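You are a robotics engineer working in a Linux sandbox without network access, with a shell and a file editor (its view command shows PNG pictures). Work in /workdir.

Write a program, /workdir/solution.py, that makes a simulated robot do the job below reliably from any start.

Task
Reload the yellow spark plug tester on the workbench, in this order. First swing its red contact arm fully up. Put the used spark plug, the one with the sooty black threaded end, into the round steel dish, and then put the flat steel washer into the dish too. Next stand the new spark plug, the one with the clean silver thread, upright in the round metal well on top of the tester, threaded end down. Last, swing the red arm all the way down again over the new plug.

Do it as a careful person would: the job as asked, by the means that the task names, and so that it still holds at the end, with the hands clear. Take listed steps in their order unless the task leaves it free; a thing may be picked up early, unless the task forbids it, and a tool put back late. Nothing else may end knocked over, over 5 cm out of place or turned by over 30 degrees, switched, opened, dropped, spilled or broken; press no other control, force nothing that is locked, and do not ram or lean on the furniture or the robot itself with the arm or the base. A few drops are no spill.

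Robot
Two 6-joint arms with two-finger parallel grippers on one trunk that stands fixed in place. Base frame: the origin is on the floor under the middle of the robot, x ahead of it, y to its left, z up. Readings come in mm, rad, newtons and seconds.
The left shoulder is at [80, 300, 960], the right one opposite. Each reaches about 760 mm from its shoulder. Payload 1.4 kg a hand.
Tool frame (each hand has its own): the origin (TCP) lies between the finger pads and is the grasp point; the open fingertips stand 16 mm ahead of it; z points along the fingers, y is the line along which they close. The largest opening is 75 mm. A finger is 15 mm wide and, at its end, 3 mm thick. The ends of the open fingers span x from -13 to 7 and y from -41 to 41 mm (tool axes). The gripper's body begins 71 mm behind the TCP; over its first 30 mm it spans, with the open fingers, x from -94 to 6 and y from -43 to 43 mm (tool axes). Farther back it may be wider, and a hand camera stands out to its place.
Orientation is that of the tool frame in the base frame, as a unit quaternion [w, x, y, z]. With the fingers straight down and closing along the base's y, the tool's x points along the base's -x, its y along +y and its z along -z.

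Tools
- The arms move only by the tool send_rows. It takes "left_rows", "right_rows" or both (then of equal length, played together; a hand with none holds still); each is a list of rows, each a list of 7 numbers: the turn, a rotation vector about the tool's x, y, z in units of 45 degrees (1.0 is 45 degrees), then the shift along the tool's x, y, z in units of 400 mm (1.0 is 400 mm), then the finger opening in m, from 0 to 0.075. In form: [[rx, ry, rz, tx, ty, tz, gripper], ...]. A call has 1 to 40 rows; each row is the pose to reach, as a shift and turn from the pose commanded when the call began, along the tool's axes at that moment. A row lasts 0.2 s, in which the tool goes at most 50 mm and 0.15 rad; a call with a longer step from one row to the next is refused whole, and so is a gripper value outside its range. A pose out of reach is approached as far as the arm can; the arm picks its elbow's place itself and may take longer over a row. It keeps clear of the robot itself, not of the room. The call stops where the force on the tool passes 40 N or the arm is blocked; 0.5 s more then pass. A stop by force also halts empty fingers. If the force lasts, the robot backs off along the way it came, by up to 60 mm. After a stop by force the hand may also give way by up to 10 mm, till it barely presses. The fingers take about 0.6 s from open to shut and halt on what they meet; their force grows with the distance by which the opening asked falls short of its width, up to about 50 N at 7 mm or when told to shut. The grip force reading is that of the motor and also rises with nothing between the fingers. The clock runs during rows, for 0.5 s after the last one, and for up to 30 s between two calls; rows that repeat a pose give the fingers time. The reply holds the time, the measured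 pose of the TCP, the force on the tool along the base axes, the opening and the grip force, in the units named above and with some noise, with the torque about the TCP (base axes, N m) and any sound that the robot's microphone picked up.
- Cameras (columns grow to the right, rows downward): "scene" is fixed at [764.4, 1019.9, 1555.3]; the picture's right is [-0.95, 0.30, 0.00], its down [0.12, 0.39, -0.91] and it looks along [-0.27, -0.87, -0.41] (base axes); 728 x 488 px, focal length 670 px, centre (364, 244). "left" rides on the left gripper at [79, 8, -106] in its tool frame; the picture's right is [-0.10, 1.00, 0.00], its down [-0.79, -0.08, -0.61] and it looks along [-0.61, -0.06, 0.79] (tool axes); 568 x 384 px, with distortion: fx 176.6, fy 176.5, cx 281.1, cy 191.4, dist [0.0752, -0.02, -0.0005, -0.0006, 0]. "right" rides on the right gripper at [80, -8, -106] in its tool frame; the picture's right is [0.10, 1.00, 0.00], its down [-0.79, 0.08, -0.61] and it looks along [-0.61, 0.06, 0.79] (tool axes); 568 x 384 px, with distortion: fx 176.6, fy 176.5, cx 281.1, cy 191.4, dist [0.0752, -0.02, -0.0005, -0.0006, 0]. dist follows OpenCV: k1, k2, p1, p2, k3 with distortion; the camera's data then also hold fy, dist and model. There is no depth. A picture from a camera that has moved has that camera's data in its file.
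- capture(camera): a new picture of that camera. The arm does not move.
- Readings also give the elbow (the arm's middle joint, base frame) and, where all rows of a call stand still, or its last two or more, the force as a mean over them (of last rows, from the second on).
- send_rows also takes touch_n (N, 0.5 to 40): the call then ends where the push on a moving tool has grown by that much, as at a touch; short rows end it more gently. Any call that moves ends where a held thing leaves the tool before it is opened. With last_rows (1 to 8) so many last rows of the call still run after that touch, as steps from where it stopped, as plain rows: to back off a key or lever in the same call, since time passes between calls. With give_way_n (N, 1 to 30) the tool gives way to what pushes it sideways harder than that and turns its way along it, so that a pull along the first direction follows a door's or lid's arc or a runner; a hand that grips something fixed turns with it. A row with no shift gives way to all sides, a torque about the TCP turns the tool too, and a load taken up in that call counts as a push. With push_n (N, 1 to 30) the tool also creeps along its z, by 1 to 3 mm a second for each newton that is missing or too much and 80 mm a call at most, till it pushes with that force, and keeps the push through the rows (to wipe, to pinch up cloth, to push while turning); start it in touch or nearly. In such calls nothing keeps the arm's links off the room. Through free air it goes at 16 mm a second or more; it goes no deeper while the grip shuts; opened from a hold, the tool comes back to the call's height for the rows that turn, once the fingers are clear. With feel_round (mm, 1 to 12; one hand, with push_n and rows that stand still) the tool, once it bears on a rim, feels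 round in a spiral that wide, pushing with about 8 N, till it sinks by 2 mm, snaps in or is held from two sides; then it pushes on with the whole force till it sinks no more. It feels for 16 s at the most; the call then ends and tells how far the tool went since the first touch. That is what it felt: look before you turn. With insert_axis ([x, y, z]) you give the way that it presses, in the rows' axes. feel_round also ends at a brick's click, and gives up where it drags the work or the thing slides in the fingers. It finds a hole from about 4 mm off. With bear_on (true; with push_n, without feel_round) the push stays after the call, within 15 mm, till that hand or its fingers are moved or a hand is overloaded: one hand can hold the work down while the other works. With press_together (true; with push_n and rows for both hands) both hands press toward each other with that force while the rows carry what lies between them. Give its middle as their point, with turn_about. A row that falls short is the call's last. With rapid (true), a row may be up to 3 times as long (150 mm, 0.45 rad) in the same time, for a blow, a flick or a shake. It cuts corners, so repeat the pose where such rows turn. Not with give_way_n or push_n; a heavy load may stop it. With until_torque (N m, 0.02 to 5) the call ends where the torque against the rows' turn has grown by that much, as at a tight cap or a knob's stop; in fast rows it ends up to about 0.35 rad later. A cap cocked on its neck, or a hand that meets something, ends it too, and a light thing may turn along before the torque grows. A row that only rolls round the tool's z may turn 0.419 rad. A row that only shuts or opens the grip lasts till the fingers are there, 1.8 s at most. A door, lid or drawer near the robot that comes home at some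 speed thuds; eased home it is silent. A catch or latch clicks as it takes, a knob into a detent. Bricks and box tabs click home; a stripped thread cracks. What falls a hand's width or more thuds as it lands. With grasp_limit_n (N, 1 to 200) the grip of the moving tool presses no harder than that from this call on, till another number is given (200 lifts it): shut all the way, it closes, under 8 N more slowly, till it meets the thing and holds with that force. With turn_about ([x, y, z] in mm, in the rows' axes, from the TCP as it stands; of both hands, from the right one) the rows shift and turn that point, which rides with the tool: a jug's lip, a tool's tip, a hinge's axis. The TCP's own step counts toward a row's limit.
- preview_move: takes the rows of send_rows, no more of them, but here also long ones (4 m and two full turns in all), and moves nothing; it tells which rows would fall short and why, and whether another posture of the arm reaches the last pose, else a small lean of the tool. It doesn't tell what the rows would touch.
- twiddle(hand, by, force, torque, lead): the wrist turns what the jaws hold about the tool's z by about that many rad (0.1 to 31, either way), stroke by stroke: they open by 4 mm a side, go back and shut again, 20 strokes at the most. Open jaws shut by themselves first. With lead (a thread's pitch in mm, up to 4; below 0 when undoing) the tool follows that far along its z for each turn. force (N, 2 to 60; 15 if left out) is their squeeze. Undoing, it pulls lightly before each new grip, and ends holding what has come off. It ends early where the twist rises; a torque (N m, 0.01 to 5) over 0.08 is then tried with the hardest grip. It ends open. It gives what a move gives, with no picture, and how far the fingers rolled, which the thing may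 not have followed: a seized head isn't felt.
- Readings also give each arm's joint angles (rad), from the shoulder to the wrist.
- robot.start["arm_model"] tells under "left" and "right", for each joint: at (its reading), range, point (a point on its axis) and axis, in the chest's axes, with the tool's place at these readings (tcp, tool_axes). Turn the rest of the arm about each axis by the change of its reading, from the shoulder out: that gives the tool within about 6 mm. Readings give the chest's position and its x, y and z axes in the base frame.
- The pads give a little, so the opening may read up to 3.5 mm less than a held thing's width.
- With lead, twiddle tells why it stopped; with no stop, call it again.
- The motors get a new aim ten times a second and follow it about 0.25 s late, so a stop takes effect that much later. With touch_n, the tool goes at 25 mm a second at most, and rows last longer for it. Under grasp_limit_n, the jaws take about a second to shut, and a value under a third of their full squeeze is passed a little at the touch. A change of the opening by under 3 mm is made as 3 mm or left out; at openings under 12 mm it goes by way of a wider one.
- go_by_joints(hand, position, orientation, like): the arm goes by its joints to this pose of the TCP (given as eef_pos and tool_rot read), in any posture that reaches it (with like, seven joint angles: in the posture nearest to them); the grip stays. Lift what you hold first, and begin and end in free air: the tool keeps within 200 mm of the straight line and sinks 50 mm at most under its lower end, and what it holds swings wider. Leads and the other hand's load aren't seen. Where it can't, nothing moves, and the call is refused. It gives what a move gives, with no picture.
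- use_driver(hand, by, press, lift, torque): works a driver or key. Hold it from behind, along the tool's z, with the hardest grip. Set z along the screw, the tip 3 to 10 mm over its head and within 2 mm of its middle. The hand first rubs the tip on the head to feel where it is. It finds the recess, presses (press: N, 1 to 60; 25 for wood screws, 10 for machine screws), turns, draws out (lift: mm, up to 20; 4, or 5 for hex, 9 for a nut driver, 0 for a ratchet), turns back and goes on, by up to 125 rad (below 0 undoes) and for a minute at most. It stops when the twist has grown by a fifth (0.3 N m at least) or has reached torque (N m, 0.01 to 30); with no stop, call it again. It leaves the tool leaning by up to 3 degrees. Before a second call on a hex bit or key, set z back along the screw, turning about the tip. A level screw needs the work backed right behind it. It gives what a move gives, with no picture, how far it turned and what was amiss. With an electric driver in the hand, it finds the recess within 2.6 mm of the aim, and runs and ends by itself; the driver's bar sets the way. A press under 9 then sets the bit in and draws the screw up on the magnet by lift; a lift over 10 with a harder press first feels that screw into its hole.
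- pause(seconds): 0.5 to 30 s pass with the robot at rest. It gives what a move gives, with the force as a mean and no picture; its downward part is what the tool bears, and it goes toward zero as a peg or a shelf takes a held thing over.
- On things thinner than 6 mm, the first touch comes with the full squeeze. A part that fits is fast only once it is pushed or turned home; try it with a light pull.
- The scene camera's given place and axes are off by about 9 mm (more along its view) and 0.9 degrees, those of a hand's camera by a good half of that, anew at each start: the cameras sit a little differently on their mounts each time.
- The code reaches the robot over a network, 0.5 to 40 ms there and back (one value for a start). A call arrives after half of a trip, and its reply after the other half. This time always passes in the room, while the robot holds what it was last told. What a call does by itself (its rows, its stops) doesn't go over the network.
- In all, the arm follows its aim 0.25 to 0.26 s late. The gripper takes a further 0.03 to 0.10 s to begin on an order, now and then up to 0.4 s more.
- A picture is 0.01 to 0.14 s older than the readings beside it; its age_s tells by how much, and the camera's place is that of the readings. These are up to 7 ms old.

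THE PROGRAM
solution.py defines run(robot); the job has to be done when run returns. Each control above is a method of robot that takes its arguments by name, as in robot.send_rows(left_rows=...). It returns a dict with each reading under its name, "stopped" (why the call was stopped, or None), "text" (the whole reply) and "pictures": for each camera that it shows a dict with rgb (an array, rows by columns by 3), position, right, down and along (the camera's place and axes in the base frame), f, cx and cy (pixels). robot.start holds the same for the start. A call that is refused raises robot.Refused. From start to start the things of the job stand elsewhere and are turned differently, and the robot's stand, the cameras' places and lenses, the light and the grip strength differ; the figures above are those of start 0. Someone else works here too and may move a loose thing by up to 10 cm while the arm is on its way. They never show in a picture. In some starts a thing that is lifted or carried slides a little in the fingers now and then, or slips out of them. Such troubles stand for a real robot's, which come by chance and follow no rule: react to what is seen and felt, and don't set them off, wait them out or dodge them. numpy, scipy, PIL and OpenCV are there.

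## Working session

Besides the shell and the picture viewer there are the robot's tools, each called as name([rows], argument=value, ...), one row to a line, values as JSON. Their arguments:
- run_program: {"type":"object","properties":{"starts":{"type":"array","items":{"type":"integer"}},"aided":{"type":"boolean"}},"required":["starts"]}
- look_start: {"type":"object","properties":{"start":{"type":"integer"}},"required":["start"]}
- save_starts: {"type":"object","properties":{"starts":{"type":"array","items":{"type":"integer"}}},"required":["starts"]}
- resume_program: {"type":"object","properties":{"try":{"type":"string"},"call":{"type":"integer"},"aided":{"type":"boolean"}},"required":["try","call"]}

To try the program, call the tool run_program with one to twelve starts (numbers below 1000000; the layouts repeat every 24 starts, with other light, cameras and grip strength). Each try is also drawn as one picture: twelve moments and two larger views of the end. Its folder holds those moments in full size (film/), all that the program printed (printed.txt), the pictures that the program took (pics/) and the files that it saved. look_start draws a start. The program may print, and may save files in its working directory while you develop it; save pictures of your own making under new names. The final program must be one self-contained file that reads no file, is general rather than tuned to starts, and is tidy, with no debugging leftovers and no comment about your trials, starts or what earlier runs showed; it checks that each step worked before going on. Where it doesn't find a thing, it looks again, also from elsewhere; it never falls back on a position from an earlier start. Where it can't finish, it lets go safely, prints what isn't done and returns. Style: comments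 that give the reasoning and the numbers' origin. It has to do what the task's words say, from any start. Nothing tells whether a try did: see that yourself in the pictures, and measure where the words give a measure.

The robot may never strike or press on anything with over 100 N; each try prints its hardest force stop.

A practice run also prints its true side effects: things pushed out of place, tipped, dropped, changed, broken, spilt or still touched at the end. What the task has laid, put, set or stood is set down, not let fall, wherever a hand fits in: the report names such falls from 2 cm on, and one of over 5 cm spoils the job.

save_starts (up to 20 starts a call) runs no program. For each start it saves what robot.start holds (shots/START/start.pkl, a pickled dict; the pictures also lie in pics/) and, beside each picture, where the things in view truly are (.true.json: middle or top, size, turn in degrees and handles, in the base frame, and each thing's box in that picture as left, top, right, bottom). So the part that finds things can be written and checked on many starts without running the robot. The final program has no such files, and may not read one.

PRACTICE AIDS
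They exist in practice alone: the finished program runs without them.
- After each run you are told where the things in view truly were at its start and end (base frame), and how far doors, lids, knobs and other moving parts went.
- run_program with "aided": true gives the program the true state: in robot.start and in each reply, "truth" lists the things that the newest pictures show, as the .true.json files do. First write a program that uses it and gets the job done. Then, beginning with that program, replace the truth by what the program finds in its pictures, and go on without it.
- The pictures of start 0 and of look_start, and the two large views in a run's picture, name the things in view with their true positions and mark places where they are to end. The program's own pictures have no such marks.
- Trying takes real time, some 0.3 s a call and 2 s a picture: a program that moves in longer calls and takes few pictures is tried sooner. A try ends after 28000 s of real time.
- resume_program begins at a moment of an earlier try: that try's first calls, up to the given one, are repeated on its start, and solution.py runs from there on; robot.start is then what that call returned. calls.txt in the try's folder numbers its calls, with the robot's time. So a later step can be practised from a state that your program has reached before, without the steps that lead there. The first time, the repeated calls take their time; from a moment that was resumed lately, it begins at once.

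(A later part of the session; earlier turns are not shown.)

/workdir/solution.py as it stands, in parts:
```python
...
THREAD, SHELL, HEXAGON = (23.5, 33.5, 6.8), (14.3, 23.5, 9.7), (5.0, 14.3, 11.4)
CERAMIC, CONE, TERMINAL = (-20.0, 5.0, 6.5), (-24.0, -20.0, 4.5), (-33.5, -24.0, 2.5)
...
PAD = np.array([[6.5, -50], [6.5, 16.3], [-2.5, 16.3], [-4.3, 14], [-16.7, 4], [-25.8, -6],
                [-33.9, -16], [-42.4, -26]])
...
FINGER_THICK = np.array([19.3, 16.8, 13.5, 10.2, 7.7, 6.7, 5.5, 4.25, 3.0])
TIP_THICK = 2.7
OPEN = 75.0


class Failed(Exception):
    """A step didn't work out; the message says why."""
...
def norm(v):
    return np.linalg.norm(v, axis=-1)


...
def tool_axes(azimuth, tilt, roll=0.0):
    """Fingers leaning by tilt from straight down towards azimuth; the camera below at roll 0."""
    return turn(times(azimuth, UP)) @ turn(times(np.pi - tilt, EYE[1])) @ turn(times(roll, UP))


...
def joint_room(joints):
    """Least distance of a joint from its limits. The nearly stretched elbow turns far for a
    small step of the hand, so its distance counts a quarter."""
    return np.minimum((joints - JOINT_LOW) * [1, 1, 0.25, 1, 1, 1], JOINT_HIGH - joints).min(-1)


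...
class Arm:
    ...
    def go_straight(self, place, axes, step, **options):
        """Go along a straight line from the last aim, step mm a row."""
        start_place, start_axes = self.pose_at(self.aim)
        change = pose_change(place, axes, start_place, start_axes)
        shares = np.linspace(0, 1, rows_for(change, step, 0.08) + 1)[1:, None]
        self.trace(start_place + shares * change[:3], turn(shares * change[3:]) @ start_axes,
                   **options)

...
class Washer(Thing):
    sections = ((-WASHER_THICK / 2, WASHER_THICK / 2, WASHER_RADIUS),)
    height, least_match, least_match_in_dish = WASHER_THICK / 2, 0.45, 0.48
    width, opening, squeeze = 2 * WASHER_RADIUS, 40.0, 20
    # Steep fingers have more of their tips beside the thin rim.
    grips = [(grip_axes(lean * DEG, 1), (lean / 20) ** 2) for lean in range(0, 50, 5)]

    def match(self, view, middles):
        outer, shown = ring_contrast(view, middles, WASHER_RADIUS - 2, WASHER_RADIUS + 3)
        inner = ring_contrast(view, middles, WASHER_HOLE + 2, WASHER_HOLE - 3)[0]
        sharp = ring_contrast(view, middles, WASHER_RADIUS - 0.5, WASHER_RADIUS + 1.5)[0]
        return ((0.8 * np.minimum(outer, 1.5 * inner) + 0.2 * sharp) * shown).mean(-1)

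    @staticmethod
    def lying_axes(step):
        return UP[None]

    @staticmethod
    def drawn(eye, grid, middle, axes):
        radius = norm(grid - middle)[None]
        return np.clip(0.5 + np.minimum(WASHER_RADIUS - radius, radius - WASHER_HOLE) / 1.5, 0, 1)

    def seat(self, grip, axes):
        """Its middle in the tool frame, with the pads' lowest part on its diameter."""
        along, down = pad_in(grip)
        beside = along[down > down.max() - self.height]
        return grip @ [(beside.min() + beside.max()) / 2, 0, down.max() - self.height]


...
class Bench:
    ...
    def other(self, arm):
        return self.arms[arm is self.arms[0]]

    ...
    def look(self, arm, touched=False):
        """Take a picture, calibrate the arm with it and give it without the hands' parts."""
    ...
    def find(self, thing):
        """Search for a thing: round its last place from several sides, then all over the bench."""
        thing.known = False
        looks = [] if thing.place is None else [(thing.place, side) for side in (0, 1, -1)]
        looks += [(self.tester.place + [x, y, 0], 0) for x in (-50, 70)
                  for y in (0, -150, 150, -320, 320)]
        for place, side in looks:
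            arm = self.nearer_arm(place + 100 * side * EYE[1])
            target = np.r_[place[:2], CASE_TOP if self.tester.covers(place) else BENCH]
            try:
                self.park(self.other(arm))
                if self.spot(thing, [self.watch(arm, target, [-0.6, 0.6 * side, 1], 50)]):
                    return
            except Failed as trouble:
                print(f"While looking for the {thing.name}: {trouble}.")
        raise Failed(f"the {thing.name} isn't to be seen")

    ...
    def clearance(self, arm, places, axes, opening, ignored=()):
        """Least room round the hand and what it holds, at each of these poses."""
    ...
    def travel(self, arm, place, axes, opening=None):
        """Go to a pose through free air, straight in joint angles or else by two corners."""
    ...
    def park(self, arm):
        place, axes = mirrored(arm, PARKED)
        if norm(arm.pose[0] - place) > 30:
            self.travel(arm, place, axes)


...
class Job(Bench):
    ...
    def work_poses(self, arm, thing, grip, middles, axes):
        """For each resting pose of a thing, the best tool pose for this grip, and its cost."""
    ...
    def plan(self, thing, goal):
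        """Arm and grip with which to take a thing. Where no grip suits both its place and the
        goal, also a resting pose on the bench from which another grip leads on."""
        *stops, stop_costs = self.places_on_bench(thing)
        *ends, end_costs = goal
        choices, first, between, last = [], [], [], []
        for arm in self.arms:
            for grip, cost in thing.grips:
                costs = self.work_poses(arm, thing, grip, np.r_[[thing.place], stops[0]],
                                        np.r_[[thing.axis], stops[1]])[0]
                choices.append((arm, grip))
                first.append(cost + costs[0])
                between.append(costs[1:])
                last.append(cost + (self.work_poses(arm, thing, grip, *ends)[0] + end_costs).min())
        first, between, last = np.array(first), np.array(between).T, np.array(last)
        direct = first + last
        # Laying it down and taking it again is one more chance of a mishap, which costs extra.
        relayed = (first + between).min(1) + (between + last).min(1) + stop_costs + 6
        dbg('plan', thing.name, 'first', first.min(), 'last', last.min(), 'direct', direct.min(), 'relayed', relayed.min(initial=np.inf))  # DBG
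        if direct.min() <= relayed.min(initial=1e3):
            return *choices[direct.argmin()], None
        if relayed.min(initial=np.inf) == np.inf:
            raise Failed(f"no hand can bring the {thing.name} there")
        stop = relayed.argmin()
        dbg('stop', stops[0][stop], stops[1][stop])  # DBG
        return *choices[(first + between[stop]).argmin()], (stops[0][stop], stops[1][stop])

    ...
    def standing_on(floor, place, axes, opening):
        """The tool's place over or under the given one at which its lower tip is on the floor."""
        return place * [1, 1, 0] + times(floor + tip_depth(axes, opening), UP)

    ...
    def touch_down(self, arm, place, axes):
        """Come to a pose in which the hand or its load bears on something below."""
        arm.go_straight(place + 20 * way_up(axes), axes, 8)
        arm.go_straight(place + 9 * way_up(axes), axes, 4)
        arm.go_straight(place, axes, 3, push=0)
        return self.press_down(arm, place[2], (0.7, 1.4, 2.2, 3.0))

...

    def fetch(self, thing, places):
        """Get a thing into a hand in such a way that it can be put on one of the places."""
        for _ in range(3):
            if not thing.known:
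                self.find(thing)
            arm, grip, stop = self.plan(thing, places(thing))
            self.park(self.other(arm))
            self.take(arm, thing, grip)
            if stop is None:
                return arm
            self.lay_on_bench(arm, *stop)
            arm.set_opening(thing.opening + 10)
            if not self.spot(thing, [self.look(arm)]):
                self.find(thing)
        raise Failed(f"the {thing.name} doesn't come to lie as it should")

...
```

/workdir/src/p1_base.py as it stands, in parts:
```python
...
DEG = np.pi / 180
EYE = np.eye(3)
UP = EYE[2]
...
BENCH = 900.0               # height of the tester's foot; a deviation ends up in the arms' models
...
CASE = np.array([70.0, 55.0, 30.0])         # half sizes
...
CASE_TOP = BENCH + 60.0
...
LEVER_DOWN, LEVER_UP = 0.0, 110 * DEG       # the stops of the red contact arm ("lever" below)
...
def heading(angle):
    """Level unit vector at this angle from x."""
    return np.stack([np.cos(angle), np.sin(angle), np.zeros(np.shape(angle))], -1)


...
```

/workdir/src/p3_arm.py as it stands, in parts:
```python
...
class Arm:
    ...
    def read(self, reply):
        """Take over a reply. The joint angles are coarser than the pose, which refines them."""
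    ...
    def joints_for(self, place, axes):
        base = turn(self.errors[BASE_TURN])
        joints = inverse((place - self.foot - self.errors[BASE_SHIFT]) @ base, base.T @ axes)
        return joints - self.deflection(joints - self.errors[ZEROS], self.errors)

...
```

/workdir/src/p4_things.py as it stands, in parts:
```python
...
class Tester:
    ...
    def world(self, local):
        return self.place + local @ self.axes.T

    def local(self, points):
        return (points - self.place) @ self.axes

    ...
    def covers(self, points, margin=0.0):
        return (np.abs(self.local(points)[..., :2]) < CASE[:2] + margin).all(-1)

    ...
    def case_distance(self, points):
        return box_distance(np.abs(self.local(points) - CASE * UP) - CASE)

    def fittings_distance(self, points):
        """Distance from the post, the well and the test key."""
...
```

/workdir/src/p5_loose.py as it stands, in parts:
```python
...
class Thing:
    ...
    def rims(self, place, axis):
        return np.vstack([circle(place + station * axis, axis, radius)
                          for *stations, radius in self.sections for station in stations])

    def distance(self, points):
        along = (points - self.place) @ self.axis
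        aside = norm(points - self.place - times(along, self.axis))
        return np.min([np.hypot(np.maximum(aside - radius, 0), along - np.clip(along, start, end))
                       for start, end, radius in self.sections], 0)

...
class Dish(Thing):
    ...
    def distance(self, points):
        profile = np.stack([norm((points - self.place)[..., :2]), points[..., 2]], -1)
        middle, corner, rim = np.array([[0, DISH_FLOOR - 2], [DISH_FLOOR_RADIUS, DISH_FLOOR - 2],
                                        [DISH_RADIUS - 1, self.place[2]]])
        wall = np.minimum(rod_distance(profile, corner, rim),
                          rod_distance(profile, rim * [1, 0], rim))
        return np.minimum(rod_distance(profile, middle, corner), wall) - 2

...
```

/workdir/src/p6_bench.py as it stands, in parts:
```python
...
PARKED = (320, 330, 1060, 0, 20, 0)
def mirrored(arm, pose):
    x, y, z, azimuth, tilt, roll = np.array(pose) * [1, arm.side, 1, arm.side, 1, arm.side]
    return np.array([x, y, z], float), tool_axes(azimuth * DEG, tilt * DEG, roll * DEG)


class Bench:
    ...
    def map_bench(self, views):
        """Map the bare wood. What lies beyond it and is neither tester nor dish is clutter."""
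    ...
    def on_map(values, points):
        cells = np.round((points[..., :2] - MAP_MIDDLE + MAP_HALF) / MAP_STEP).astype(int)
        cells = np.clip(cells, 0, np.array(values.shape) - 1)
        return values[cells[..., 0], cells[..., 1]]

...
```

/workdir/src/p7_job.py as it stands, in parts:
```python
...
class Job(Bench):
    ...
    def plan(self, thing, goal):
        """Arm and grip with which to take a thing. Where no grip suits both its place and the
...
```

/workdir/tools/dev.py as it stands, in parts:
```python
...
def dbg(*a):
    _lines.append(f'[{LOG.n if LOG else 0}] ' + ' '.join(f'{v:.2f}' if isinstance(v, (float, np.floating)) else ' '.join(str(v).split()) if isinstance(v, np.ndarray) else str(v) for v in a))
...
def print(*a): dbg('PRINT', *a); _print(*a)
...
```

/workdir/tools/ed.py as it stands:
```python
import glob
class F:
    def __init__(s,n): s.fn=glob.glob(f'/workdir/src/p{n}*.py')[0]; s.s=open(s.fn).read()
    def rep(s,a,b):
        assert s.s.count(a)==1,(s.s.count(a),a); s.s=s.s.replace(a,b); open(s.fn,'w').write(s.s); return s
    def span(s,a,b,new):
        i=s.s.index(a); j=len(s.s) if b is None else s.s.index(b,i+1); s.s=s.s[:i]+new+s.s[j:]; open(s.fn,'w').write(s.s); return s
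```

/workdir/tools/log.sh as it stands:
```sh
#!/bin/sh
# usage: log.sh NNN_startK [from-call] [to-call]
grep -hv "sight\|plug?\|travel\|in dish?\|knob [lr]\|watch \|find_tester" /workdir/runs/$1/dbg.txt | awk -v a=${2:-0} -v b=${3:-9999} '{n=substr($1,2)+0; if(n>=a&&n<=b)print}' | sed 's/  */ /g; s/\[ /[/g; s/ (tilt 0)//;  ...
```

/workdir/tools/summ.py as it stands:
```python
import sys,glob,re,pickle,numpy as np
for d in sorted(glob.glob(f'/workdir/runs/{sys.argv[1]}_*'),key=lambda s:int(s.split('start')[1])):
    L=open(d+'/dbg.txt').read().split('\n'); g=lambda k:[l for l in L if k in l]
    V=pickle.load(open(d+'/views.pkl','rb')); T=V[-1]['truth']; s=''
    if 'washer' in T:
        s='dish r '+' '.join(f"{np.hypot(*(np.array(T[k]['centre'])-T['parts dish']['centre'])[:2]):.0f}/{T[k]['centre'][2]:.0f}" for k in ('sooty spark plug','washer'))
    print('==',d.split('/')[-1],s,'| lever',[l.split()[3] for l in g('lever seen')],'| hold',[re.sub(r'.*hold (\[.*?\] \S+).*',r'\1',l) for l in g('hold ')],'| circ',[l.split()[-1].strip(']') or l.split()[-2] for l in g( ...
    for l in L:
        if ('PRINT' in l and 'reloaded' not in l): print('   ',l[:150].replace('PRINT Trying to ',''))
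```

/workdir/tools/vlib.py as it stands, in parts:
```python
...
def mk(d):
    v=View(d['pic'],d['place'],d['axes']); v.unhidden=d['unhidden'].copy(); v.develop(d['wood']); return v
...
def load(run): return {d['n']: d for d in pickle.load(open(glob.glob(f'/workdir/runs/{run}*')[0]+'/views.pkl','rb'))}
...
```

run_program(starts=[1,2,4,6,8,9], aided=true)

```text
start 1: the program ran to its end; ended at 323 s after 150 calls; force stops 0; side effects: none; picture: runs/017_start1/film.png
truly, at the start (base frame, mm): tester contact arm middle [571.0, 35.0, 1035.0], turned to -4.0 degrees (shut 0.0, open 110.0); sooty spark plug middle [571.0, 90.0, 970.0], turned -180.0 degrees; parts dish middle [565.0, -166.0, 921.0], turned -77.0 degrees; washer middle [464.0, 20.0, 901.0], turned -124.0 degrees; new spark plug middle [596.0, 250.0, 910.0], turned 90.0 degrees; tester well top [571.0, 35.0, 959.0], turned 150.0 degrees; cleaner start key middle [634.0, 445.0, 944.0], slid to -0.0 (shut 0.0, open 2.0); test key middle [598.0, 100.0, 960.0], slid to -0.0 (shut 0.0, open 2.0); bench grinder switch middle [685.0, -310.0, 928.0], turned to -7.0 degrees (shut -7.0, open 7.0); spark plug tester middle [580.0, 70.0, 968.0], turned -120.0 degrees; right workbench drawer middle [647.0, 21.0, 778.0], slid to 0.0 (shut 0.0, open 415.0); bench grinder wheels middle [760.0, -310.0, 1025.0], turned to 0.0 degrees (shut 0.0, open 180.0); ultrasonic cleaner middle [723.0, 500.0, 975.0], turned -90.0 degrees; cleaner lid middle [719.0, 500.0, 1054.0], turned to -0.0 degrees (shut 0.0, open 105.0); oil measuring cup middle [800.0, 130.0, 943.0], turned 180.0 degrees
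truly, at the end (base frame, mm): tester contact arm middle [571.0, 35.0, 1036.0], turned to -1.9 degrees (shut 0.0, open 110.0); sooty spark plug middle [548.0, -191.0, 924.0], turned 89.0 degrees; parts dish middle [565.0, -166.0, 921.0], turned -77.0 degrees; new spark plug middle [572.0, 35.0, 994.0], turned 78.0 degrees; tester well top [571.0, 35.0, 959.0], turned 150.0 degrees; cleaner start key middle [634.0, 445.0, 944.0], slid to -0.0 (shut 0.0, open 2.0); test key middle [598.0, 100.0, 960.0], slid to -0.0 (shut 0.0, open 2.0); spark plug tester middle [580.0, 70.0, 968.0], turned -120.0 degrees; bench grinder switch middle [685.0, -310.0, 928.0], turned to -7.0 degrees (shut -7.0, open 7.0); cleaner lid middle [719.0, 500.0, 1054.0], turned to -0.0 degrees (shut 0.0, open 105.0); ultrasonic cleaner middle [723.0, 500.0, 975.0], turned -90.0 degrees
truly, parts that move: tester contact arm turns from 0 (shut) to 110 (open) degrees: -4 at the start, -4 to 110 on the way, -1.9 at the end; cleaner start key slides from 0 (shut) to 2 (open) mm: -0 at the start, -0 to -0 on the way, -0 at the end; test key slides from 0 (shut) to 2 (open) mm: -0 at the start, -0 to -0 on the way, -0 at the end; bench grinder switch turns from -7 (shut) to 7 (open) degrees: -7 at the start, -7 to -7 on the way, -7 at the end; right workbench drawer slides from 0 (shut) to 415 (open) mm: 0 at the start, 0 to 0 on the way, 0 at the end; bench grinder wheels turns from 0 (shut) to 180 (open) degrees: 0 at the start, 0 to 0 on the way, 0 at the end; cleaner lid turns from 0 (shut) to 105 (open) degrees: -0 at the start, -0 to -0 on the way, -0 at the end
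The tester is reloaded.

start 2: the program ran to its end; ended at 330 s after 158 calls; force stops 0; side effects: none; picture: runs/017_start2/film.png
truly, at the start (base frame, mm): tester contact arm middle [571.0, -65.0, 1035.0], turned to -4.0 degrees (shut 0.0, open 110.0); sooty spark plug middle [571.0, -10.0, 970.0], turned -180.0 degrees; parts dish middle [633.0, -286.0, 921.0], turned -70.0 degrees; washer middle [463.0, -187.0, 901.0], turned 94.0 degrees; new spark plug middle [596.0, 150.0, 910.0], turned 90.0 degrees; tester well top [571.0, -65.0, 959.0], turned 150.0 degrees; bench grinder switch middle [685.0, -410.0, 928.0], turned to -7.0 degrees (shut -7.0, open 7.0); spark plug tester middle [580.0, -30.0, 968.0], turned -120.0 degrees; ultrasonic cleaner middle [723.0, 400.0, 975.0], turned -90.0 degrees; sanding block middle [540.0, 620.0, 915.0], turned -100.0 degrees; right workbench drawer middle [647.0, -79.0, 778.0], slid to 0.0 (shut 0.0, open 415.0); test key middle [598.0, 0.0, 960.0], slid to -0.0 (shut 0.0, open 2.0); cleaner lid middle [719.0, 400.0, 1054.0], turned to -0.0 degrees (shut 0.0, open 105.0); bench grinder wheels middle [760.0, -410.0, 1025.0], turned to 0.0 degrees (shut 0.0, open 180.0)
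truly, at the end (base frame, mm): tester contact arm middle [572.0, -66.0, 1036.0], turned to -2.0 degrees (shut 0.0, open 110.0); sooty spark plug middle [615.0, -258.0, 924.0], turned 127.0 degrees; parts dish middle [633.0, -286.0, 921.0], turned -69.0 degrees; washer middle [610.0, -309.0, 915.0], turned 95.0 degrees; new spark plug middle [573.0, -66.0, 994.0], turned 108.0 degrees; tester well top [572.0, -66.0, 959.0], turned 151.0 degrees; cleaner start key middle [634.0, 345.0, 944.0], slid to -0.0 (shut 0.0, open 2.0); bench grinder switch middle [685.0, -410.0, 928.0], turned to -7.0 degrees (shut -7.0, open 7.0); spark plug tester middle [581.0, -31.0, 968.0], turned -119.0 degrees; cleaner lid middle [719.0, 400.0, 1054.0], turned to -0.0 degrees (shut 0.0, open 105.0); bench grinder wheels middle [760.0, -410.0, 1025.0], turned to 0.0 degrees (shut 0.0, open 180.0); test key middle [598.0, 0.0, 960.0], slid to -0.0 (shut 0.0, open 2.0); ultrasonic cleaner middle [723.0, 400.0, 975.0], turned -90.0 degrees
truly, parts that move: tester contact arm turns from 0 (shut) to 110 (open) degrees: -4 at the start, -4 to 110 on the way, -2 at the end; bench grinder switch turns from -7 (shut) to 7 (open) degrees: -7 at the start, -7 to -7 on the way, -7 at the end; right workbench drawer slides from 0 (shut) to 415 (open) mm: 0 at the start, 0 to 0 on the way, 0 at the end; test key slides from 0 (shut) to 2 (open) mm: -0 at the start, -0 to -0 on the way, -0 at the end; cleaner lid turns from 0 (shut) to 105 (open) degrees: -0 at the start, -0 to -0 on the way, -0 at the end; bench grinder wheels turns from 0 (shut) to 180 (open) degrees: 0 at the start, 0 to 0 on the way, 0 at the end; cleaner start key slides from 0 (shut) to 2 (open) mm: -0 at the start, -0 to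 -0 on the way, -0 at the end
The tester is reloaded.

start 4: the program ran to its end; ended at 338 s after 158 calls; force stops 0; side effects: none; picture: runs/017_start4/film.png
truly, at the start (base frame, mm): tester contact arm middle [621.0, -15.0, 1035.0], turned to -4.0 degrees (shut 0.0, open 110.0); sooty spark plug middle [621.0, 40.0, 970.0], turned -180.0 degrees; parts dish middle [590.0, -297.0, 921.0], turned 163.0 degrees; washer middle [524.0, -187.0, 901.0], turned -95.0 degrees; new spark plug middle [646.0, 200.0, 910.0], turned 90.0 degrees; tester well top [621.0, -15.0, 959.0], turned 150.0 degrees; cleaner start key middle [684.0, 395.0, 944.0], slid to -0.0 (shut 0.0, open 2.0); bench grinder switch middle [735.0, -360.0, 928.0], turned to -7.0 degrees (shut -7.0, open 7.0); test key middle [648.0, 50.0, 960.0], slid to -0.0 (shut 0.0, open 2.0); spark plug tester middle [630.0, 20.0, 968.0], turned -120.0 degrees; ultrasonic cleaner middle [773.0, 450.0, 975.0], turned -90.0 degrees; sanding block middle [590.0, 670.0, 915.0], turned -100.0 degrees; right workbench drawer middle [697.0, -29.0, 778.0], slid to 0.0 (shut 0.0, open 415.0); cleaner lid middle [769.0, 450.0, 1054.0], turned to -0.0 degrees (shut 0.0, open 105.0); bench grinder wheels middle [810.0, -360.0, 1025.0], turned to 0.0 degrees (shut 0.0, open 180.0)
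truly, at the end (base frame, mm): tester contact arm middle [622.0, -16.0, 1036.0], turned to -2.1 degrees (shut 0.0, open 110.0); sooty spark plug middle [572.0, -321.0, 924.0], turned 93.0 degrees; parts dish middle [590.0, -297.0, 921.0], turned 163.0 degrees; new spark plug middle [622.0, -16.0, 993.0], turned 74.0 degrees; tester well top [622.0, -16.0, 959.0], turned 150.0 degrees; cleaner start key middle [684.0, 395.0, 944.0], slid to -0.0 (shut 0.0, open 2.0); test key middle [648.0, 50.0, 960.0], slid to -0.0 (shut 0.0, open 2.0)
truly, parts that move: tester contact arm turns from 0 (shut) to 110 (open) degrees: -4 at the start, -4 to 110 on the way, -2.1 at the end; cleaner start key slides from 0 (shut) to 2 (open) mm: -0 at the start, -0 to -0 on the way, -0 at the end; bench grinder switch turns from -7 (shut) to 7 (open) degrees: -7 at the start, -7 to -7 on the way, -7 at the end; test key slides from 0 (shut) to 2 (open) mm: -0 at the start, -0 to -0 on the way, -0 at the end; right workbench drawer slides from 0 (shut) to 415 (open) mm: 0 at the start, 0 to 0 on the way, 0 at the end; cleaner lid turns from 0 (shut) to 105 (open) degrees: -0 at the start, -0 to -0 on the way, -0 at the end; bench grinder wheels turns from 0 (shut) to 180 (open) degrees: 0 at the start, 0 to 0 on the way, 0 at the end
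The tester is reloaded.

start 6: the program ran to its end; ended at 331 s after 156 calls; force stops 0; side effects: none; picture: runs/017_start6/film.png
truly, at the start (base frame, mm): tester contact arm middle [571.0, 85.0, 1035.0], turned to -4.0 degrees (shut 0.0, open 110.0); sooty spark plug middle [571.0, 140.0, 970.0], turned -180.0 degrees; parts dish middle [561.0, -226.0, 921.0], turned 90.0 degrees; washer middle [473.0, 1.0, 901.0], turned 7.0 degrees; new spark plug middle [596.0, 300.0, 910.0], turned 90.0 degrees; tester well top [571.0, 85.0, 959.0], turned 150.0 degrees; test key middle [598.0, 150.0, 960.0], slid to -0.0 (shut 0.0, open 2.0); spark plug tester middle [580.0, 120.0, 968.0], turned -120.0 degrees; cleaner start key middle [634.0, 495.0, 944.0], slid to -0.0 (shut 0.0, open 2.0); right workbench drawer middle [647.0, 71.0, 778.0], slid to 0.0 (shut 0.0, open 415.0); bench grinder switch middle [685.0, -260.0, 928.0], turned to -7.0 degrees (shut -7.0, open 7.0); ultrasonic cleaner middle [723.0, 550.0, 975.0], turned -90.0 degrees; oil measuring cup middle [800.0, 180.0, 943.0], turned 180.0 degrees; cleaner lid middle [719.0, 550.0, 1054.0], turned to -0.0 degrees (shut 0.0, open 105.0)
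truly, at the end (base frame, mm): tester contact arm middle [572.0, 84.0, 1036.0], turned to -1.9 degrees (shut 0.0, open 110.0); sooty spark plug middle [548.0, -248.0, 924.0], turned 100.0 degrees; parts dish middle [561.0, -226.0, 921.0], turned 90.0 degrees; washer middle [539.0, -202.0, 915.0], turned -21.0 degrees; new spark plug middle [572.0, 84.0, 994.0], turned 105.0 degrees; tester well top [572.0, 84.0, 959.0], turned 150.0 degrees; test key middle [598.0, 150.0, 960.0], slid to -0.0 (shut 0.0, open 2.0); spark plug tester middle [581.0, 120.0, 968.0], turned -120.0 degrees; cleaner start key middle [634.0, 495.0, 944.0], slid to -0.0 (shut 0.0, open 2.0); bench grinder switch middle [685.0, -260.0, 928.0], turned to -7.0 degrees (shut -7.0, open 7.0); bench grinder wheels middle [760.0, -260.0, 1025.0], turned to 0.0 degrees (shut 0.0, open 180.0)
truly, parts that move: tester contact arm turns from 0 (shut) to 110 (open) degrees: -4 at the start, -4 to 110 on the way, -1.9 at the end; test key slides from 0 (shut) to 2 (open) mm: -0 at the start, -0 to -0 on the way, -0 at the end; cleaner start key slides from 0 (shut) to 2 (open) mm: -0 at the start, -0 to -0 on the way, -0 at the end; right workbench drawer slides from 0 (shut) to 415 (open) mm: 0 at the start, 0 to 0 on the way, 0 at the end; bench grinder switch turns from -7 (shut) to 7 (open) degrees: -7 at the start, -7 to -7 on the way, -7 at the end; cleaner lid turns from 0 (shut) to 105 (open) degrees: -0 at the start, -0 to -0 on the way, -0 at the end; bench grinder wheels turns from 0 (shut) to 180 (open) degrees: 0 at the start, 0 to 0 on the way, 0 at the end
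The tester is reloaded.

start 8: the program ran to its end; ended at 346 s after 161 calls; force stops 0; side effects: none; picture: runs/017_start8/film.png
truly, at the start (base frame, mm): tester contact arm middle [571.0, -15.0, 1035.0], turned to -4.0 degrees (shut 0.0, open 110.0); sooty spark plug middle [571.0, 40.0, 970.0], turned -180.0 degrees; parts dish middle [509.0, -249.0, 921.0], turned 95.0 degrees; washer middle [590.0, -120.0, 901.0], turned -152.0 degrees; new spark plug middle [596.0, 200.0, 910.0], turned 90.0 degrees; tester well top [571.0, -15.0, 959.0], turned 150.0 degrees; cleaner start key middle [634.0, 395.0, 944.0], slid to -0.0 (shut 0.0, open 2.0); test key middle [598.0, 50.0, 960.0], slid to -0.0 (shut 0.0, open 2.0); spark plug tester middle [580.0, 20.0, 968.0], turned -120.0 degrees; ultrasonic cleaner middle [723.0, 450.0, 975.0], turned -90.0 degrees; bench grinder switch middle [685.0, -360.0, 928.0], turned to -7.0 degrees (shut -7.0, open 7.0); cleaner lid middle [719.0, 450.0, 1054.0], turned to -0.0 degrees (shut 0.0, open 105.0); sanding block middle [540.0, 670.0, 915.0], turned -100.0 degrees; right workbench drawer middle [647.0, -29.0, 778.0], slid to 0.0 (shut 0.0, open 415.0)
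truly, at the end (base frame, mm): tester contact arm middle [572.0, -15.0, 1036.0], turned to -1.9 degrees (shut 0.0, open 110.0); sooty spark plug middle [488.0, -274.0, 924.0], turned 90.0 degrees; parts dish middle [509.0, -249.0, 921.0], turned 95.0 degrees; washer middle [488.0, -225.0, 915.0], turned 163.0 degrees; new spark plug middle [572.0, -16.0, 994.0], turned 104.0 degrees; tester well top [572.0, -15.0, 959.0], turned 150.0 degrees; cleaner start key middle [634.0, 395.0, 944.0], slid to -0.0 (shut 0.0, open 2.0); bench grinder switch middle [685.0, -360.0, 928.0], turned to -7.0 degrees (shut -7.0, open 7.0); test key middle [598.0, 50.0, 960.0], slid to -0.0 (shut 0.0, open 2.0); cleaner lid middle [719.0, 450.0, 1054.0], turned to -0.0 degrees (shut 0.0, open 105.0); spark plug tester middle [580.0, 20.0, 968.0], turned -120.0 degrees; ultrasonic cleaner middle [723.0, 450.0, 975.0], turned -90.0 degrees; bench grinder wheels middle [760.0, -360.0, 1025.0], turned to 0.0 degrees (shut 0.0, open 180.0)
truly, parts that move: tester contact arm turns from 0 (shut) to 110 (open) degrees: -4 at the start, -4 to 110 on the way, -1.9 at the end; cleaner start key slides from 0 (shut) to 2 (open) mm: -0 at the start, -0 to -0 on the way, -0 at the end; test key slides from 0 (shut) to 2 (open) mm: -0 at the start, -0 to -0 on the way, -0 at the end; bench grinder switch turns from -7 (shut) to 7 (open) degrees: -7 at the start, -7 to -7 on the way, -7 at the end; cleaner lid turns from 0 (shut) to 105 (open) degrees: -0 at the start, -0 to -0 on the way, -0 at the end; right workbench drawer slides from 0 (shut) to 415 (open) mm: 0 at the start, 0 to 0 on the way, 0 at the end; bench grinder wheels turns from 0 (shut) to 180 (open) degrees: 0 at the start, 0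 to 0 on the way, 0 at the end
The tester is reloaded.

start 9: the program ran to its end; ended at 328 s after 152 calls; force stops 0; side effects: none; picture: runs/017_start9/film.png
truly, at the start (base frame, mm): tester contact arm middle [571.0, -65.0, 1035.0], turned to -4.0 degrees (shut 0.0, open 110.0); sooty spark plug middle [571.0, -10.0, 970.0], turned -180.0 degrees; parts dish middle [529.0, -288.0, 921.0], turned 74.0 degrees; washer middle [468.0, -63.0, 901.0], turned 136.0 degrees; new spark plug middle [596.0, 150.0, 910.0], turned 90.0 degrees; tester well top [571.0, -65.0, 959.0], turned 150.0 degrees; ultrasonic cleaner middle [723.0, 400.0, 975.0], turned -90.0 degrees; sanding block middle [540.0, 620.0, 915.0], turned -100.0 degrees; test key middle [598.0, 0.0, 960.0], slid to -0.0 (shut 0.0, open 2.0); cleaner lid middle [719.0, 400.0, 1054.0], turned to -0.0 degrees (shut 0.0, open 105.0); spark plug tester middle [580.0, -30.0, 968.0], turned -120.0 degrees; bench grinder switch middle [685.0, -410.0, 928.0], turned to -7.0 degrees (shut -7.0, open 7.0); right workbench drawer middle [647.0, -79.0, 778.0], slid to 0.0 (shut 0.0, open 415.0)
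truly, at the end (base frame, mm): tester contact arm middle [571.0, -65.0, 1036.0], turned to -2.0 degrees (shut 0.0, open 110.0); sooty spark plug middle [510.0, -268.0, 924.0], turned 97.0 degrees; parts dish middle [529.0, -288.0, 921.0], turned 74.0 degrees; washer middle [507.0, -310.0, 915.0], turned 172.0 degrees; new spark plug middle [572.0, -65.0, 994.0], turned 83.0 degrees; tester well top [571.0, -65.0, 959.0], turned 150.0 degrees; cleaner start key middle [634.0, 345.0, 944.0], slid to -0.0 (shut 0.0, open 2.0); bench grinder switch middle [685.0, -410.0, 928.0], turned to -7.0 degrees (shut -7.0, open 7.0); cleaner lid middle [719.0, 400.0, 1054.0], turned to -0.0 degrees (shut 0.0, open 105.0); spark plug tester middle [580.0, -30.0, 968.0], turned -120.0 degrees; ultrasonic cleaner middle [723.0, 400.0, 975.0], turned -90.0 degrees; test key middle [598.0, 0.0, 960.0], slid to -0.0 (shut 0.0, open 2.0)
truly, parts that move: tester contact arm turns from 0 (shut) to 110 (open) degrees: -4 at the start, -4 to 110 on the way, -2 at the end; test key slides from 0 (shut) to 2 (open) mm: -0 at the start, -0 to -0 on the way, -0 at the end; cleaner lid turns from 0 (shut) to 105 (open) degrees: -0 at the start, -0 to -0 on the way, -0 at the end; bench grinder switch turns from -7 (shut) to 7 (open) degrees: -7 at the start, -7 to -7 on the way, -7 at the end; right workbench drawer slides from 0 (shut) to 415 (open) mm: 0 at the start, 0 to 0 on the way, 0 at the end; cleaner start key slides from 0 (shut) to 2 (open) mm: -0 at the start, -0 to -0 on the way, -0 at the end; bench grinder wheels turns from 0 (shut) to 180 (open) degrees: 0 at the start, 0 to 0 on the way, 0 at the end
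The tester is reloaded.
```

```bash
cd /workdir && python3 tools/summ.py 017
```

```text
== 017_start1 dish r 30/924 33/915 | lever ['111.46', '-1.32'] | hold ['[-0.8 0.2 0.6] 0.38', '[-0.5 -1.1 0.4] 0.39'] | circ ['5.2', '4.', '4.'] | press 2.50:4.3/98 5:3.9/98 8:0.0/94 11:-1.7/94 | lev ['5.00']
== 017_start2 dish r 33/924 33/915 | lever ['108.87', '-1.33'] | hold ['[-3.3 -0.7 0.4] 0.42', '[0.5 0.4 0.4] 0.35'] | circ ['5.3', '4.', '4.'] | press 2.50:4.3/98 5:4.4/98 8:4.1/98 11:0.6/95 14:-1.3/94 | lev ['10.00']
== 017_start4 dish r 30/924 35/915 | lever ['110.75', '-1.55'] | hold ['[ 0.3 -0.4 2.4] 0.39', '[-0.1 2.1 0.2] 0.44'] | circ ['7.', '3.7', '3.7'] | press 2.50:3.7/98 5:3.4/98 8:2.7/98 11:-2.9/94 | lev ['10.00']
== 017_start6 dish r 26/924 33/915 | lever ['109.68', '-1.73'] | hold ['[-0.2 0.2 0.8] 0.47', '[ 0.6 -0.2 0.6] 0.47'] | circ ['4.5', '3.7', '3.7'] | press 2.50:4.1/98 5:4.1/98 8:3.7/98 11:1.7/97 14:-1.8/94 | lev ['5.00']
== 017_start8 dish r 33/924 32/915 | lever ['None', '110.18', '-1.17'] | hold ['[-2. -0.4 1.4] 0.38', '[ 0.5 -1.1 -0.2] 0.42'] | circ ['4.7', '3.4', '3.4'] | press 2.50:3.9/98 5:3.8/98 8:3.8/98 11:2.2/97 14:-1.1/94 | lev ['5.00']
== 017_start9 dish r 28/924 31/915 | lever ['108.20', '-1.87'] | hold ['[ 1.6 -0.7 1.6] 0.48', '[-0.4 0. -0.2] 0.41'] | circ ['8.3', '3.3', '3.3'] | press 2.50:3.6/97 5:3.0/97 8:2.1/97 11:-2.4/94 | lev ['10.00']
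```

```bash
cd /workdir && cat > tools/plans.py <<'EOF'
exec(open('/workdir/tools/vlib.py').read())
class R: pass
def mkjob(run):
    V=load(run); r=R(); r.start=pickle.load(open('/workdir/shots/3/start.pkl','rb')); j=Job(r)
    ns=sorted(V); d=V[ns[8]]; j.tester=Tester(*d['tester']); 
    for t in j.things: t.place,t.axis,t.known=d['things'][t.name]
    j.map_bench([mk(V[n]) for n in ns[:8]]); j.tester.lever=LEVER_UP
    for a in j.arms: a.joints=a.aim=a.joints_for(*mirrored(a,PARKED))
    return j
if __name__=='__main__':
  rng=np.random.default_rng(int(sys.argv[4]) if len(sys.argv)>4 else 0); j=mkjob(sys.argv[1]); kind=sys.argv[2]; bad=[]; cnt=0; rel=0; t0=time.time()
  t={'new':j.new_plug,'newany':j.new_plug,'used':j.used_plug,'top':j.used_plug,'newtop':j.new_plug,'washer':j.washer}[kind]; home=t.place.copy(); ax0=t.axis
  if t is not j.used_plug: j.used_plug.place=j.dish.place*[1,1,0]+[-18,-24,924.5]; j.used_plug.axis=EYE[1]
  if t is j.new_plug: j.washer.place=j.dish.place*[1,1,0]+[-18,24,915.5]
  edge=j.tester.place[0]-140
  while cnt<int(sys.argv[3]):
    p=home+heading(rng.uniform(0,7))*rng.uniform(30,100); a=ax0
    if kind=='used': p=home+(j.dish.place-home)*rng.uniform(0.2,0.8)+rng.normal(0,35,3)
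    if kind=='newany': p=home+[-50,-30,0]+rng.normal(0,50,3)
    if 'top' in kind: p=j.tester.world(rng.uniform(-1,1,3)*(CASE-14))
    if kind in('used','newany','top','newtop'): a=heading(rng.uniform(0,7))
    p[2]=(CASE_TOP if 'top' in kind else BENCH)+t.height; rims=t.rims(p,a)
    if 'top' not in kind and (j.tester.case_distance(rims).min()<1 or j.dish.covers(rims,-3).any() or p[0]<edge+15 or j.on_map(j.clutter_room,rims).min()<5): continue
    if j.tester.fittings_distance(rims+2*UP).min()<0: continue
    t.place,t.axis=p,a; cnt+=1
    try: rel+=j.plan(t,(j.places_in_well if t is j.new_plug else j.places_in_dish)(t))[2] is not None
    except Failed: bad.append(f"({p[0]:.0f},{p[1]:.0f}) yaw {np.arctan2(a[1],a[0])/DEG:.0f} T{j.tester.case_distance(p):.0f} D{j.dish.distance(p):.0f} C{j.on_map(j.clutter_room,p):.0f}" if 'top' not in kind else f"{j.tester.local(p)[:2].round()} {np.arctan2(a[1],a[0])/DEG:.0f}")
  print(sys.argv[1],kind,'tester',j.tester.place[:2],'bad',len(bad),'of',cnt,'relayed',rel,f'{(time.time()-t0)/cnt:.1f}s',' | '.join(bad[:8]))
EOF
export OMP_NUM_THREADS=1; (for k in new newany top; do python3 tools/plans.py 017_start4 $k 25; done) > /tmp/a.txt 2>&1 & (for k in used washer; do python3 tools/plans.py 017_start8 $k 25; done;  python3 tools/plans.py 017_start8 newtop 25) > /tmp/b.txt 2>&1; wait; cat /tmp/a.txt /tmp/b.txt
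```

```text
017_start4 new tester [639.5  25.6] bad 6 of 25 relayed 19 1.5s (722,155) yaw -179 T83 D385 C230 | (710,191) yaw -179 T109 D417 C195 | (720,270) yaw -179 T184 D497 C115 | (692,272) yaw -179 T174 D495 C116 | (698,221) yaw -179 T130 D445 C165 | (718,256) yaw -179 T171 D483 C130
017_start4 newany tester [639.5  25.6] bad 0 of 25 relayed 18 1.8s 
017_start4 top tester [639.5  25.6] bad 4 of 25 relayed 13 2.1s [56. 39.] -99 | [-51.  26.] -27 | [-17.  41.] 73 | [-49.  19.] 158
017_start8 used tester [578.9  30.6] bad 3 of 25 relayed 1 2.6s (519,-145) yaw 11 T113 D22 C239 | (664,-23) yaw 66 T46 D191 C205 | (580,-175) yaw 158 T119 D19 C173
017_start8 washer tester [578.9  30.6] bad 10 of 25 relayed 0 0.2s (671,-162) yaw 0 T130 D102 C93 | (659,-126) yaw 0 T94 D111 C123 | (563,-58) yaw 0 T15 D115 C237 | (592,-185) yaw 0 T128 D22 C161 | (571,-162) yaw 0 T107 D23 C186 | (669,-46) yaw 0 T60 D175 C185 | (600,-185) yaw 0 T128 D28 C151 | (640,-44) yaw 0 T34 D160 C199
017_start8 newtop tester [578.9  30.6] bad 3 of 25 relayed 8 1.8s [56. 39.] -99 | [-51.  26.] -27 | [-49.  19.] 158
```

```bash
cd /workdir && cat > /tmp/e.py <<'EOF'
exec(open('/workdir/tools/ed.py').read())
f=F(5)
f.rep('''    @staticmethod
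    def drawn(eye, grid, middle, axes):
        radius =''','''    def drags(self):
        """The ways in which a fingertip can drag it, and where that bears: in the hole."""
        return [(way, self.place - self.height * UP) for way in heading(np.arange(12) * 30 * DEG)]

    @staticmethod
    def drawn(eye, grid, middle, axes):
        radius =''')
f.rep('''    @staticmethod
    def drawn(eye, grid, middle, axes):
        cover =''','''    def drags(self):
        """The ways in which a fingertip can drag it, and where that bears: behind a shoulder."""
        top = self.place + CERAMIC[2] * UP
        return [(self.axis, top + (HEXAGON[0] - 4) * self.axis),
                (-self.axis, top + (SHELL[1] + 4) * self.axis)]

    @staticmethod
    def drawn(eye, grid, middle, axes):
        cover =''')
f=F(7)
f.rep('''        goal, also a resting pose on the bench from which another grip leads on."""''','''        goal, also a resting pose on the bench from which another grip leads on. None if no
        hand can take it where it lies."""''')
f.rep('''        direct = first + last
''','''        if first.min() == np.inf:
            return None
        direct = first + last
''')
f.span('''    def fetch(''','''            self.park(self.other(arm))
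            self.take''','''    def drag(self, thing, touch, shift):
        """Drag a thing with shut fingertips that bear on this point, if a hand has the room."""
        touches = touch + np.linspace(0, shift, 5)
        touches = np.r_[touches, touches[[0, -1]] + 30 * UP][:, None]
        options = []
        for arm in self.arms:
            aside = np.arctan2(*(touch - arm.foot)[1::-1])
            axes = tool_axes(*self.random.uniform([aside - 1, 0, -2], [aside + 1, 1.1, 2], (1500, 3)).T)
            places = self.standing_on(touches[..., 2], touches - axes @ PAD[1:3].mean(0)[[0, 0, 1]] * 1, axes, 0)
            room = self.clearance(arm, places + 10 * UP, axes, 0, (thing, self.other(arm))).min(0)
            usable = (joint_room(arm.joints_for(places, axes)).min(0) > 0.05) & (room > 5)
            merits = np.where(usable, np.minimum(room, 9) / 20 - axes[:, 2, 2], -np.inf)
            options.append((merits.max(), arm, places[0, merits.argmax()], axes[merits.argmax()]))
        merit, arm, place, axes = max(options, key=lambda option: option[0])
        if np.isinf(merit):
            return False
        dbg('drag', thing.name, arm.name, shift, 'z', axes[:, 2] * 10, 'y', axes[:, 1] * 10)  # DBG
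        self.park(self.other(arm))
        self.travel(arm, place + 30 * UP, axes, 0)
        self.look(arm)
        self.touch_down(arm, place, axes)
        arm.go_straight(place + shift, axes, 3, push=2.5)
        arm.go_straight(place + shift + 30 * UP, axes, 6)
        thing.place = thing.place + shift
        self.find(thing)
        return True

    def drag_free(self, thing):
        """Drag a thing that is too far off or hemmed in to where it can be taken."""
        drags = [(touch, length * way) for way, touch in thing.drags() for length in (30, 55, 80)]
        shifts = np.array([shift for _, shift in drags])
        ends, axes = thing.place + shifts, np.broadcast_to(thing.axis, shifts.shape)
        costs = norm(shifts) / 40 + np.min([cost + self.work_poses(arm, thing, grip, ends, axes)[0]
                                            for arm in self.arms for grip, cost in thing.grips], 0)
        rims = thing.rims(thing.place + 3 * UP, thing.axis)
        room = self.distance(rims + np.linspace(0, shifts, 20)[:, :, None], (thing, *self.arms)).min(-1)
        stays_up = (self.tester.covers(ends, -20) if self.tester.covers(thing.place)
                    else self.on_map(self.bare_room, ends) > 25)
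        usable = np.isfinite(costs) & stays_up & (room.min(0) > np.minimum(room[0], 2) - 1)
        if not any(usable[i] and self.drag(thing, *drags[i]) for i in np.argsort(costs)):
            raise Failed(f"no hand can get at the {thing.name}")

    def fetch(self, thing, places):
        """Get a thing into a hand in such a way that it can be put on one of the places."""
        for _ in range(4):
            if not thing.known:
                self.find(thing)
            plan = self.plan(thing, places(thing))
            if plan is None:
                self.drag_free(thing)
                continue
            arm, grip, stop = plan
''')
f.rep('touches - axes @ PAD[1:3].mean(0)[[0, 0, 1]] * 1, axes, 0)','touches - axes @ SHUT_TIPS, axes, 0)')
F(1).rep('''TIP_THICK = 2.7
''','''TIP_THICK = 2.7
SHUT_TIPS = np.array([2.0, 0.0, 16.3])
''')
EOF
python3 /tmp/e.py; cat > tools/build.sh <<'EOF'
#!/bin/sh
cd /workdir
if [ "$1" = final ]; then cat src/p[1-9]*.py | grep -v '# DBG$' > solution.py; else cat src/p[1-9]*.py tools/dev.py $1 > solution.py; fi
python3 -c "import solution"
EOF
cat > tools/faultA.py <<'EOF'
# dev fault: push things to awkward places first
_fetch = Job.fetch; _done = set()
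def _f(self, thing, places):
    if thing.name not in _done and thing is not self.used_plug:
        _done.add(thing.name)
        if thing is self.washer: ok = self.drag(thing, thing.drags()[0][1], np.array([65., -45, 0]))
        else: ok = self.drag(thing, thing.drags()[1][1], -thing.axis * 125)
        dbg('PRINT fault', thing.name, ok, thing.place)
    return _fetch(self, thing, places)
Job.fetch = _f
EOF
sh tools/build.sh tools/faultA.py; export OMP_NUM_THREADS=1
sed -i 's/    try: rel+=j.plan(t,(j.places_in_well if t is j.new_plug else j.places_in_dish)(t))\[2\] is not None/    try:\n        pl=j.plan(t,(j.places_in_well if t is j.new_plug else j.places_in_dish)(t))\n        if pl is None: j.park=lambda a:1\/0; j.drag_free(t)\n        rel+=pl[2] is not None\n    except ZeroDivisionError: rel+=100/' tools/plans.py
(for k in new top; do python3 tools/plans.py 017_start4 $k 25; done) > /tmp/a.txt 2>&1 & (for k in used washer; do python3 tools/plans.py 017_start8 $k 25; done) > /tmp/b.txt 2>&1; wait; cat /tmp/a.txt /tmp/b.txt
```

```text
017_start4 new tester [639.5  25.6] bad 0 of 25 relayed 619 2.0s 
017_start4 top tester [639.5  25.6] bad 4 of 25 relayed 13 2.3s [56. 39.] -99 | [-51.  26.] -27 | [-17.  41.] 73 | [-49.  19.] 158
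017_start8 used tester [578.9  30.6] bad 1 of 25 relayed 201 3.0s (664,-23) yaw 66 T46 D191 C205
017_start8 washer tester [578.9  30.6] bad 0 of 25 relayed 1000 0.7s 
```

run_program(starts=[8], aided=true)

```text
start 8: the program ran to its end; ended at 496 s after 228 calls; force stops 0; side effects: none; picture: runs/018_start8/film.png
truly, at the start (base frame, mm): tester contact arm middle [571.0, -15.0, 1035.0], turned to -4.0 degrees (shut 0.0, open 110.0); sooty spark plug middle [571.0, 40.0, 970.0], turned -180.0 degrees; parts dish middle [509.0, -249.0, 921.0], turned 95.0 degrees; washer middle [590.0, -120.0, 901.0], turned -152.0 degrees; new spark plug middle [596.0, 200.0, 910.0], turned 90.0 degrees; tester well top [571.0, -15.0, 959.0], turned 150.0 degrees; cleaner start key middle [634.0, 395.0, 944.0], slid to -0.0 (shut 0.0, open 2.0); test key middle [598.0, 50.0, 960.0], slid to -0.0 (shut 0.0, open 2.0); spark plug tester middle [580.0, 20.0, 968.0], turned -120.0 degrees; ultrasonic cleaner middle [723.0, 450.0, 975.0], turned -90.0 degrees; bench grinder switch middle [685.0, -360.0, 928.0], turned to -7.0 degrees (shut -7.0, open 7.0); cleaner lid middle [719.0, 450.0, 1054.0], turned to -0.0 degrees (shut 0.0, open 105.0); sanding block middle [540.0, 670.0, 915.0], turned -100.0 degrees; right workbench drawer middle [647.0, -29.0, 778.0], slid to 0.0 (shut 0.0, open 415.0)
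truly, at the end (base frame, mm): tester contact arm middle [573.0, -16.0, 1036.0], turned to -2.2 degrees (shut 0.0, open 110.0); sooty spark plug middle [492.0, -275.0, 924.0], turned 115.0 degrees; parts dish middle [509.0, -249.0, 921.0], turned 96.0 degrees; washer middle [487.0, -226.0, 915.0], turned 164.0 degrees; new spark plug middle [574.0, -16.0, 993.0], turned 103.0 degrees; tester well top [573.0, -17.0, 959.0], turned 151.0 degrees; cleaner start key middle [634.0, 395.0, 944.0], slid to -0.0 (shut 0.0, open 2.0); bench grinder switch middle [685.0, -360.0, 928.0], turned to -7.0 degrees (shut -7.0, open 7.0); test key middle [598.0, 50.0, 960.0], slid to -0.0 (shut 0.0, open 2.0); cleaner lid middle [719.0, 450.0, 1054.0], turned to -0.0 degrees (shut 0.0, open 105.0); spark plug tester middle [581.0, 19.0, 968.0], turned -119.0 degrees; ultrasonic cleaner middle [723.0, 450.0, 975.0], turned -90.0 degrees; bench grinder wheels middle [760.0, -360.0, 1025.0], turned to 0.0 degrees (shut 0.0, open 180.0)
truly, parts that move: tester contact arm turns from 0 (shut) to 110 (open) degrees: -4 at the start, -4 to 110 on the way, -2.2 at the end; cleaner start key slides from 0 (shut) to 2 (open) mm: -0 at the start, -0 to -0 on the way, -0 at the end; test key slides from 0 (shut) to 2 (open) mm: -0 at the start, -0 to -0 on the way, -0 at the end; bench grinder switch turns from -7 (shut) to 7 (open) degrees: -7 at the start, -7 to -7 on the way, -7 at the end; cleaner lid turns from 0 (shut) to 105 (open) degrees: -0 at the start, -0 to -0 on the way, -0 at the end; right workbench drawer slides from 0 (shut) to 415 (open) mm: 0 at the start, 0 to 0 on the way, 0 at the end; bench grinder wheels turns from 0 (shut) to 180 (open) degrees: 0 at the start,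 0 to 0 on the way, 0 at the end
Trying to swing the red arm up: the red arm isn't at its stop.
Trying to put the washer into the dish: the washer isn't properly in the fingers.
The tester is reloaded.
```

```bash
cd /workdir && python3 tools/summ.py 018; tools/log.sh 018_start8 56 | grep "drag\|spot [wn]\|plan" | head -30
```

```text
== 018_start8 dish r 31/924 32/915 | lever ['None', '99.27', '108.88', '-1.36'] | hold ['[ 1.2 -0.5 -0.4] 0.45', '[0.4 0.7 0.6] 0.42'] | circ ['4.7', '4.', '4.'] | press 2.50:4.3/98 5:4.3/98 8:3.4/97 11:-0.5/94 | lev ['10.00']
    [35] swing the red arm up: the red arm isn't at its stop.
    [85] PRINT fault washer True [ 649.8 -143.1 901.4]
    [97] put the washer into the dish: the washer isn't properly in the fingers.
    [135] PRINT fault new plug True [719.1 218.7 910.5]
[72] drag washer right [65. -45. 0.] z [3.8 3.1 -8.7] y [-7.4 -4.6 -4.9]
[85] spot washer 0.96 [649.8 -143.1 901.4] off [2.5 -1.8 0.4]
[85] plan washer first 7.07 last 0.19 direct 11.72 relayed 14.84
[87] spot washer 0.92 [650.5 -140.9 901.4] off [3.2 0.4 0.4]
[95] spot washer 0.00 None off 
[95] spot washer 0.00 None off 
[99] plan washer first 13.42 last 0.19 direct 18.08 relayed 21.20
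[101] spot washer 0.94 [645.2 -140.5 901.4] off [4. -2.1 0.4]
[109] spot washer 0.00 None off 
[109] spot washer 0.00 None off 
[123] spot washer 0.19 [553.9 -262. 915.4] off [66. -45.3 0.4]
[123] spot washer 0.19 [553.9 -262. 915.4] off [66. -45.3 0.4]
[123] drag new plug left [125. 0.5 -0. ] z [6.3 0.1 -7.8] y [-7.4 -3. -6. ]
[135] spot new plug 1.11 [719.1 218.7 910.5] off [4.2 3.5 0.5] (tilt 90)
[135] drag new plug left [-79.1 -12.3 0. ] z [7.1 -0.1 -7. ] y [-6.8 -2.5 -6.9]
[147] spot new plug 1.02 [641.4 209.9 910.5] off [1.3 6.3 0.5] (tilt 90)
[147] plan new plug first 3.08 last 0.00 direct inf relayed 10.45
[149] spot new plug 0.86 [644. 204.8 910.5] off [3.9 1.2 0.5] (tilt 90)
[155] spot new plug 0.00 None off 
[155] spot new plug 0.00 None off 
[170] spot new plug 0.86 [496.8 259.1 910.5] off [-0.1 2.5 0.5] (tilt 90)
[170] plan new plug first 0.36 last 0.00 direct 0.36 relayed 6.61
[172] spot new plug 1.26 [496.5 257. 910.5] off [-0.5 0.4 0.5] (tilt 90)
[180] spot new plug 1.24 [496. 256.5 910.5] off [-0.9 -0.1 0.5] (tilt 90)
```

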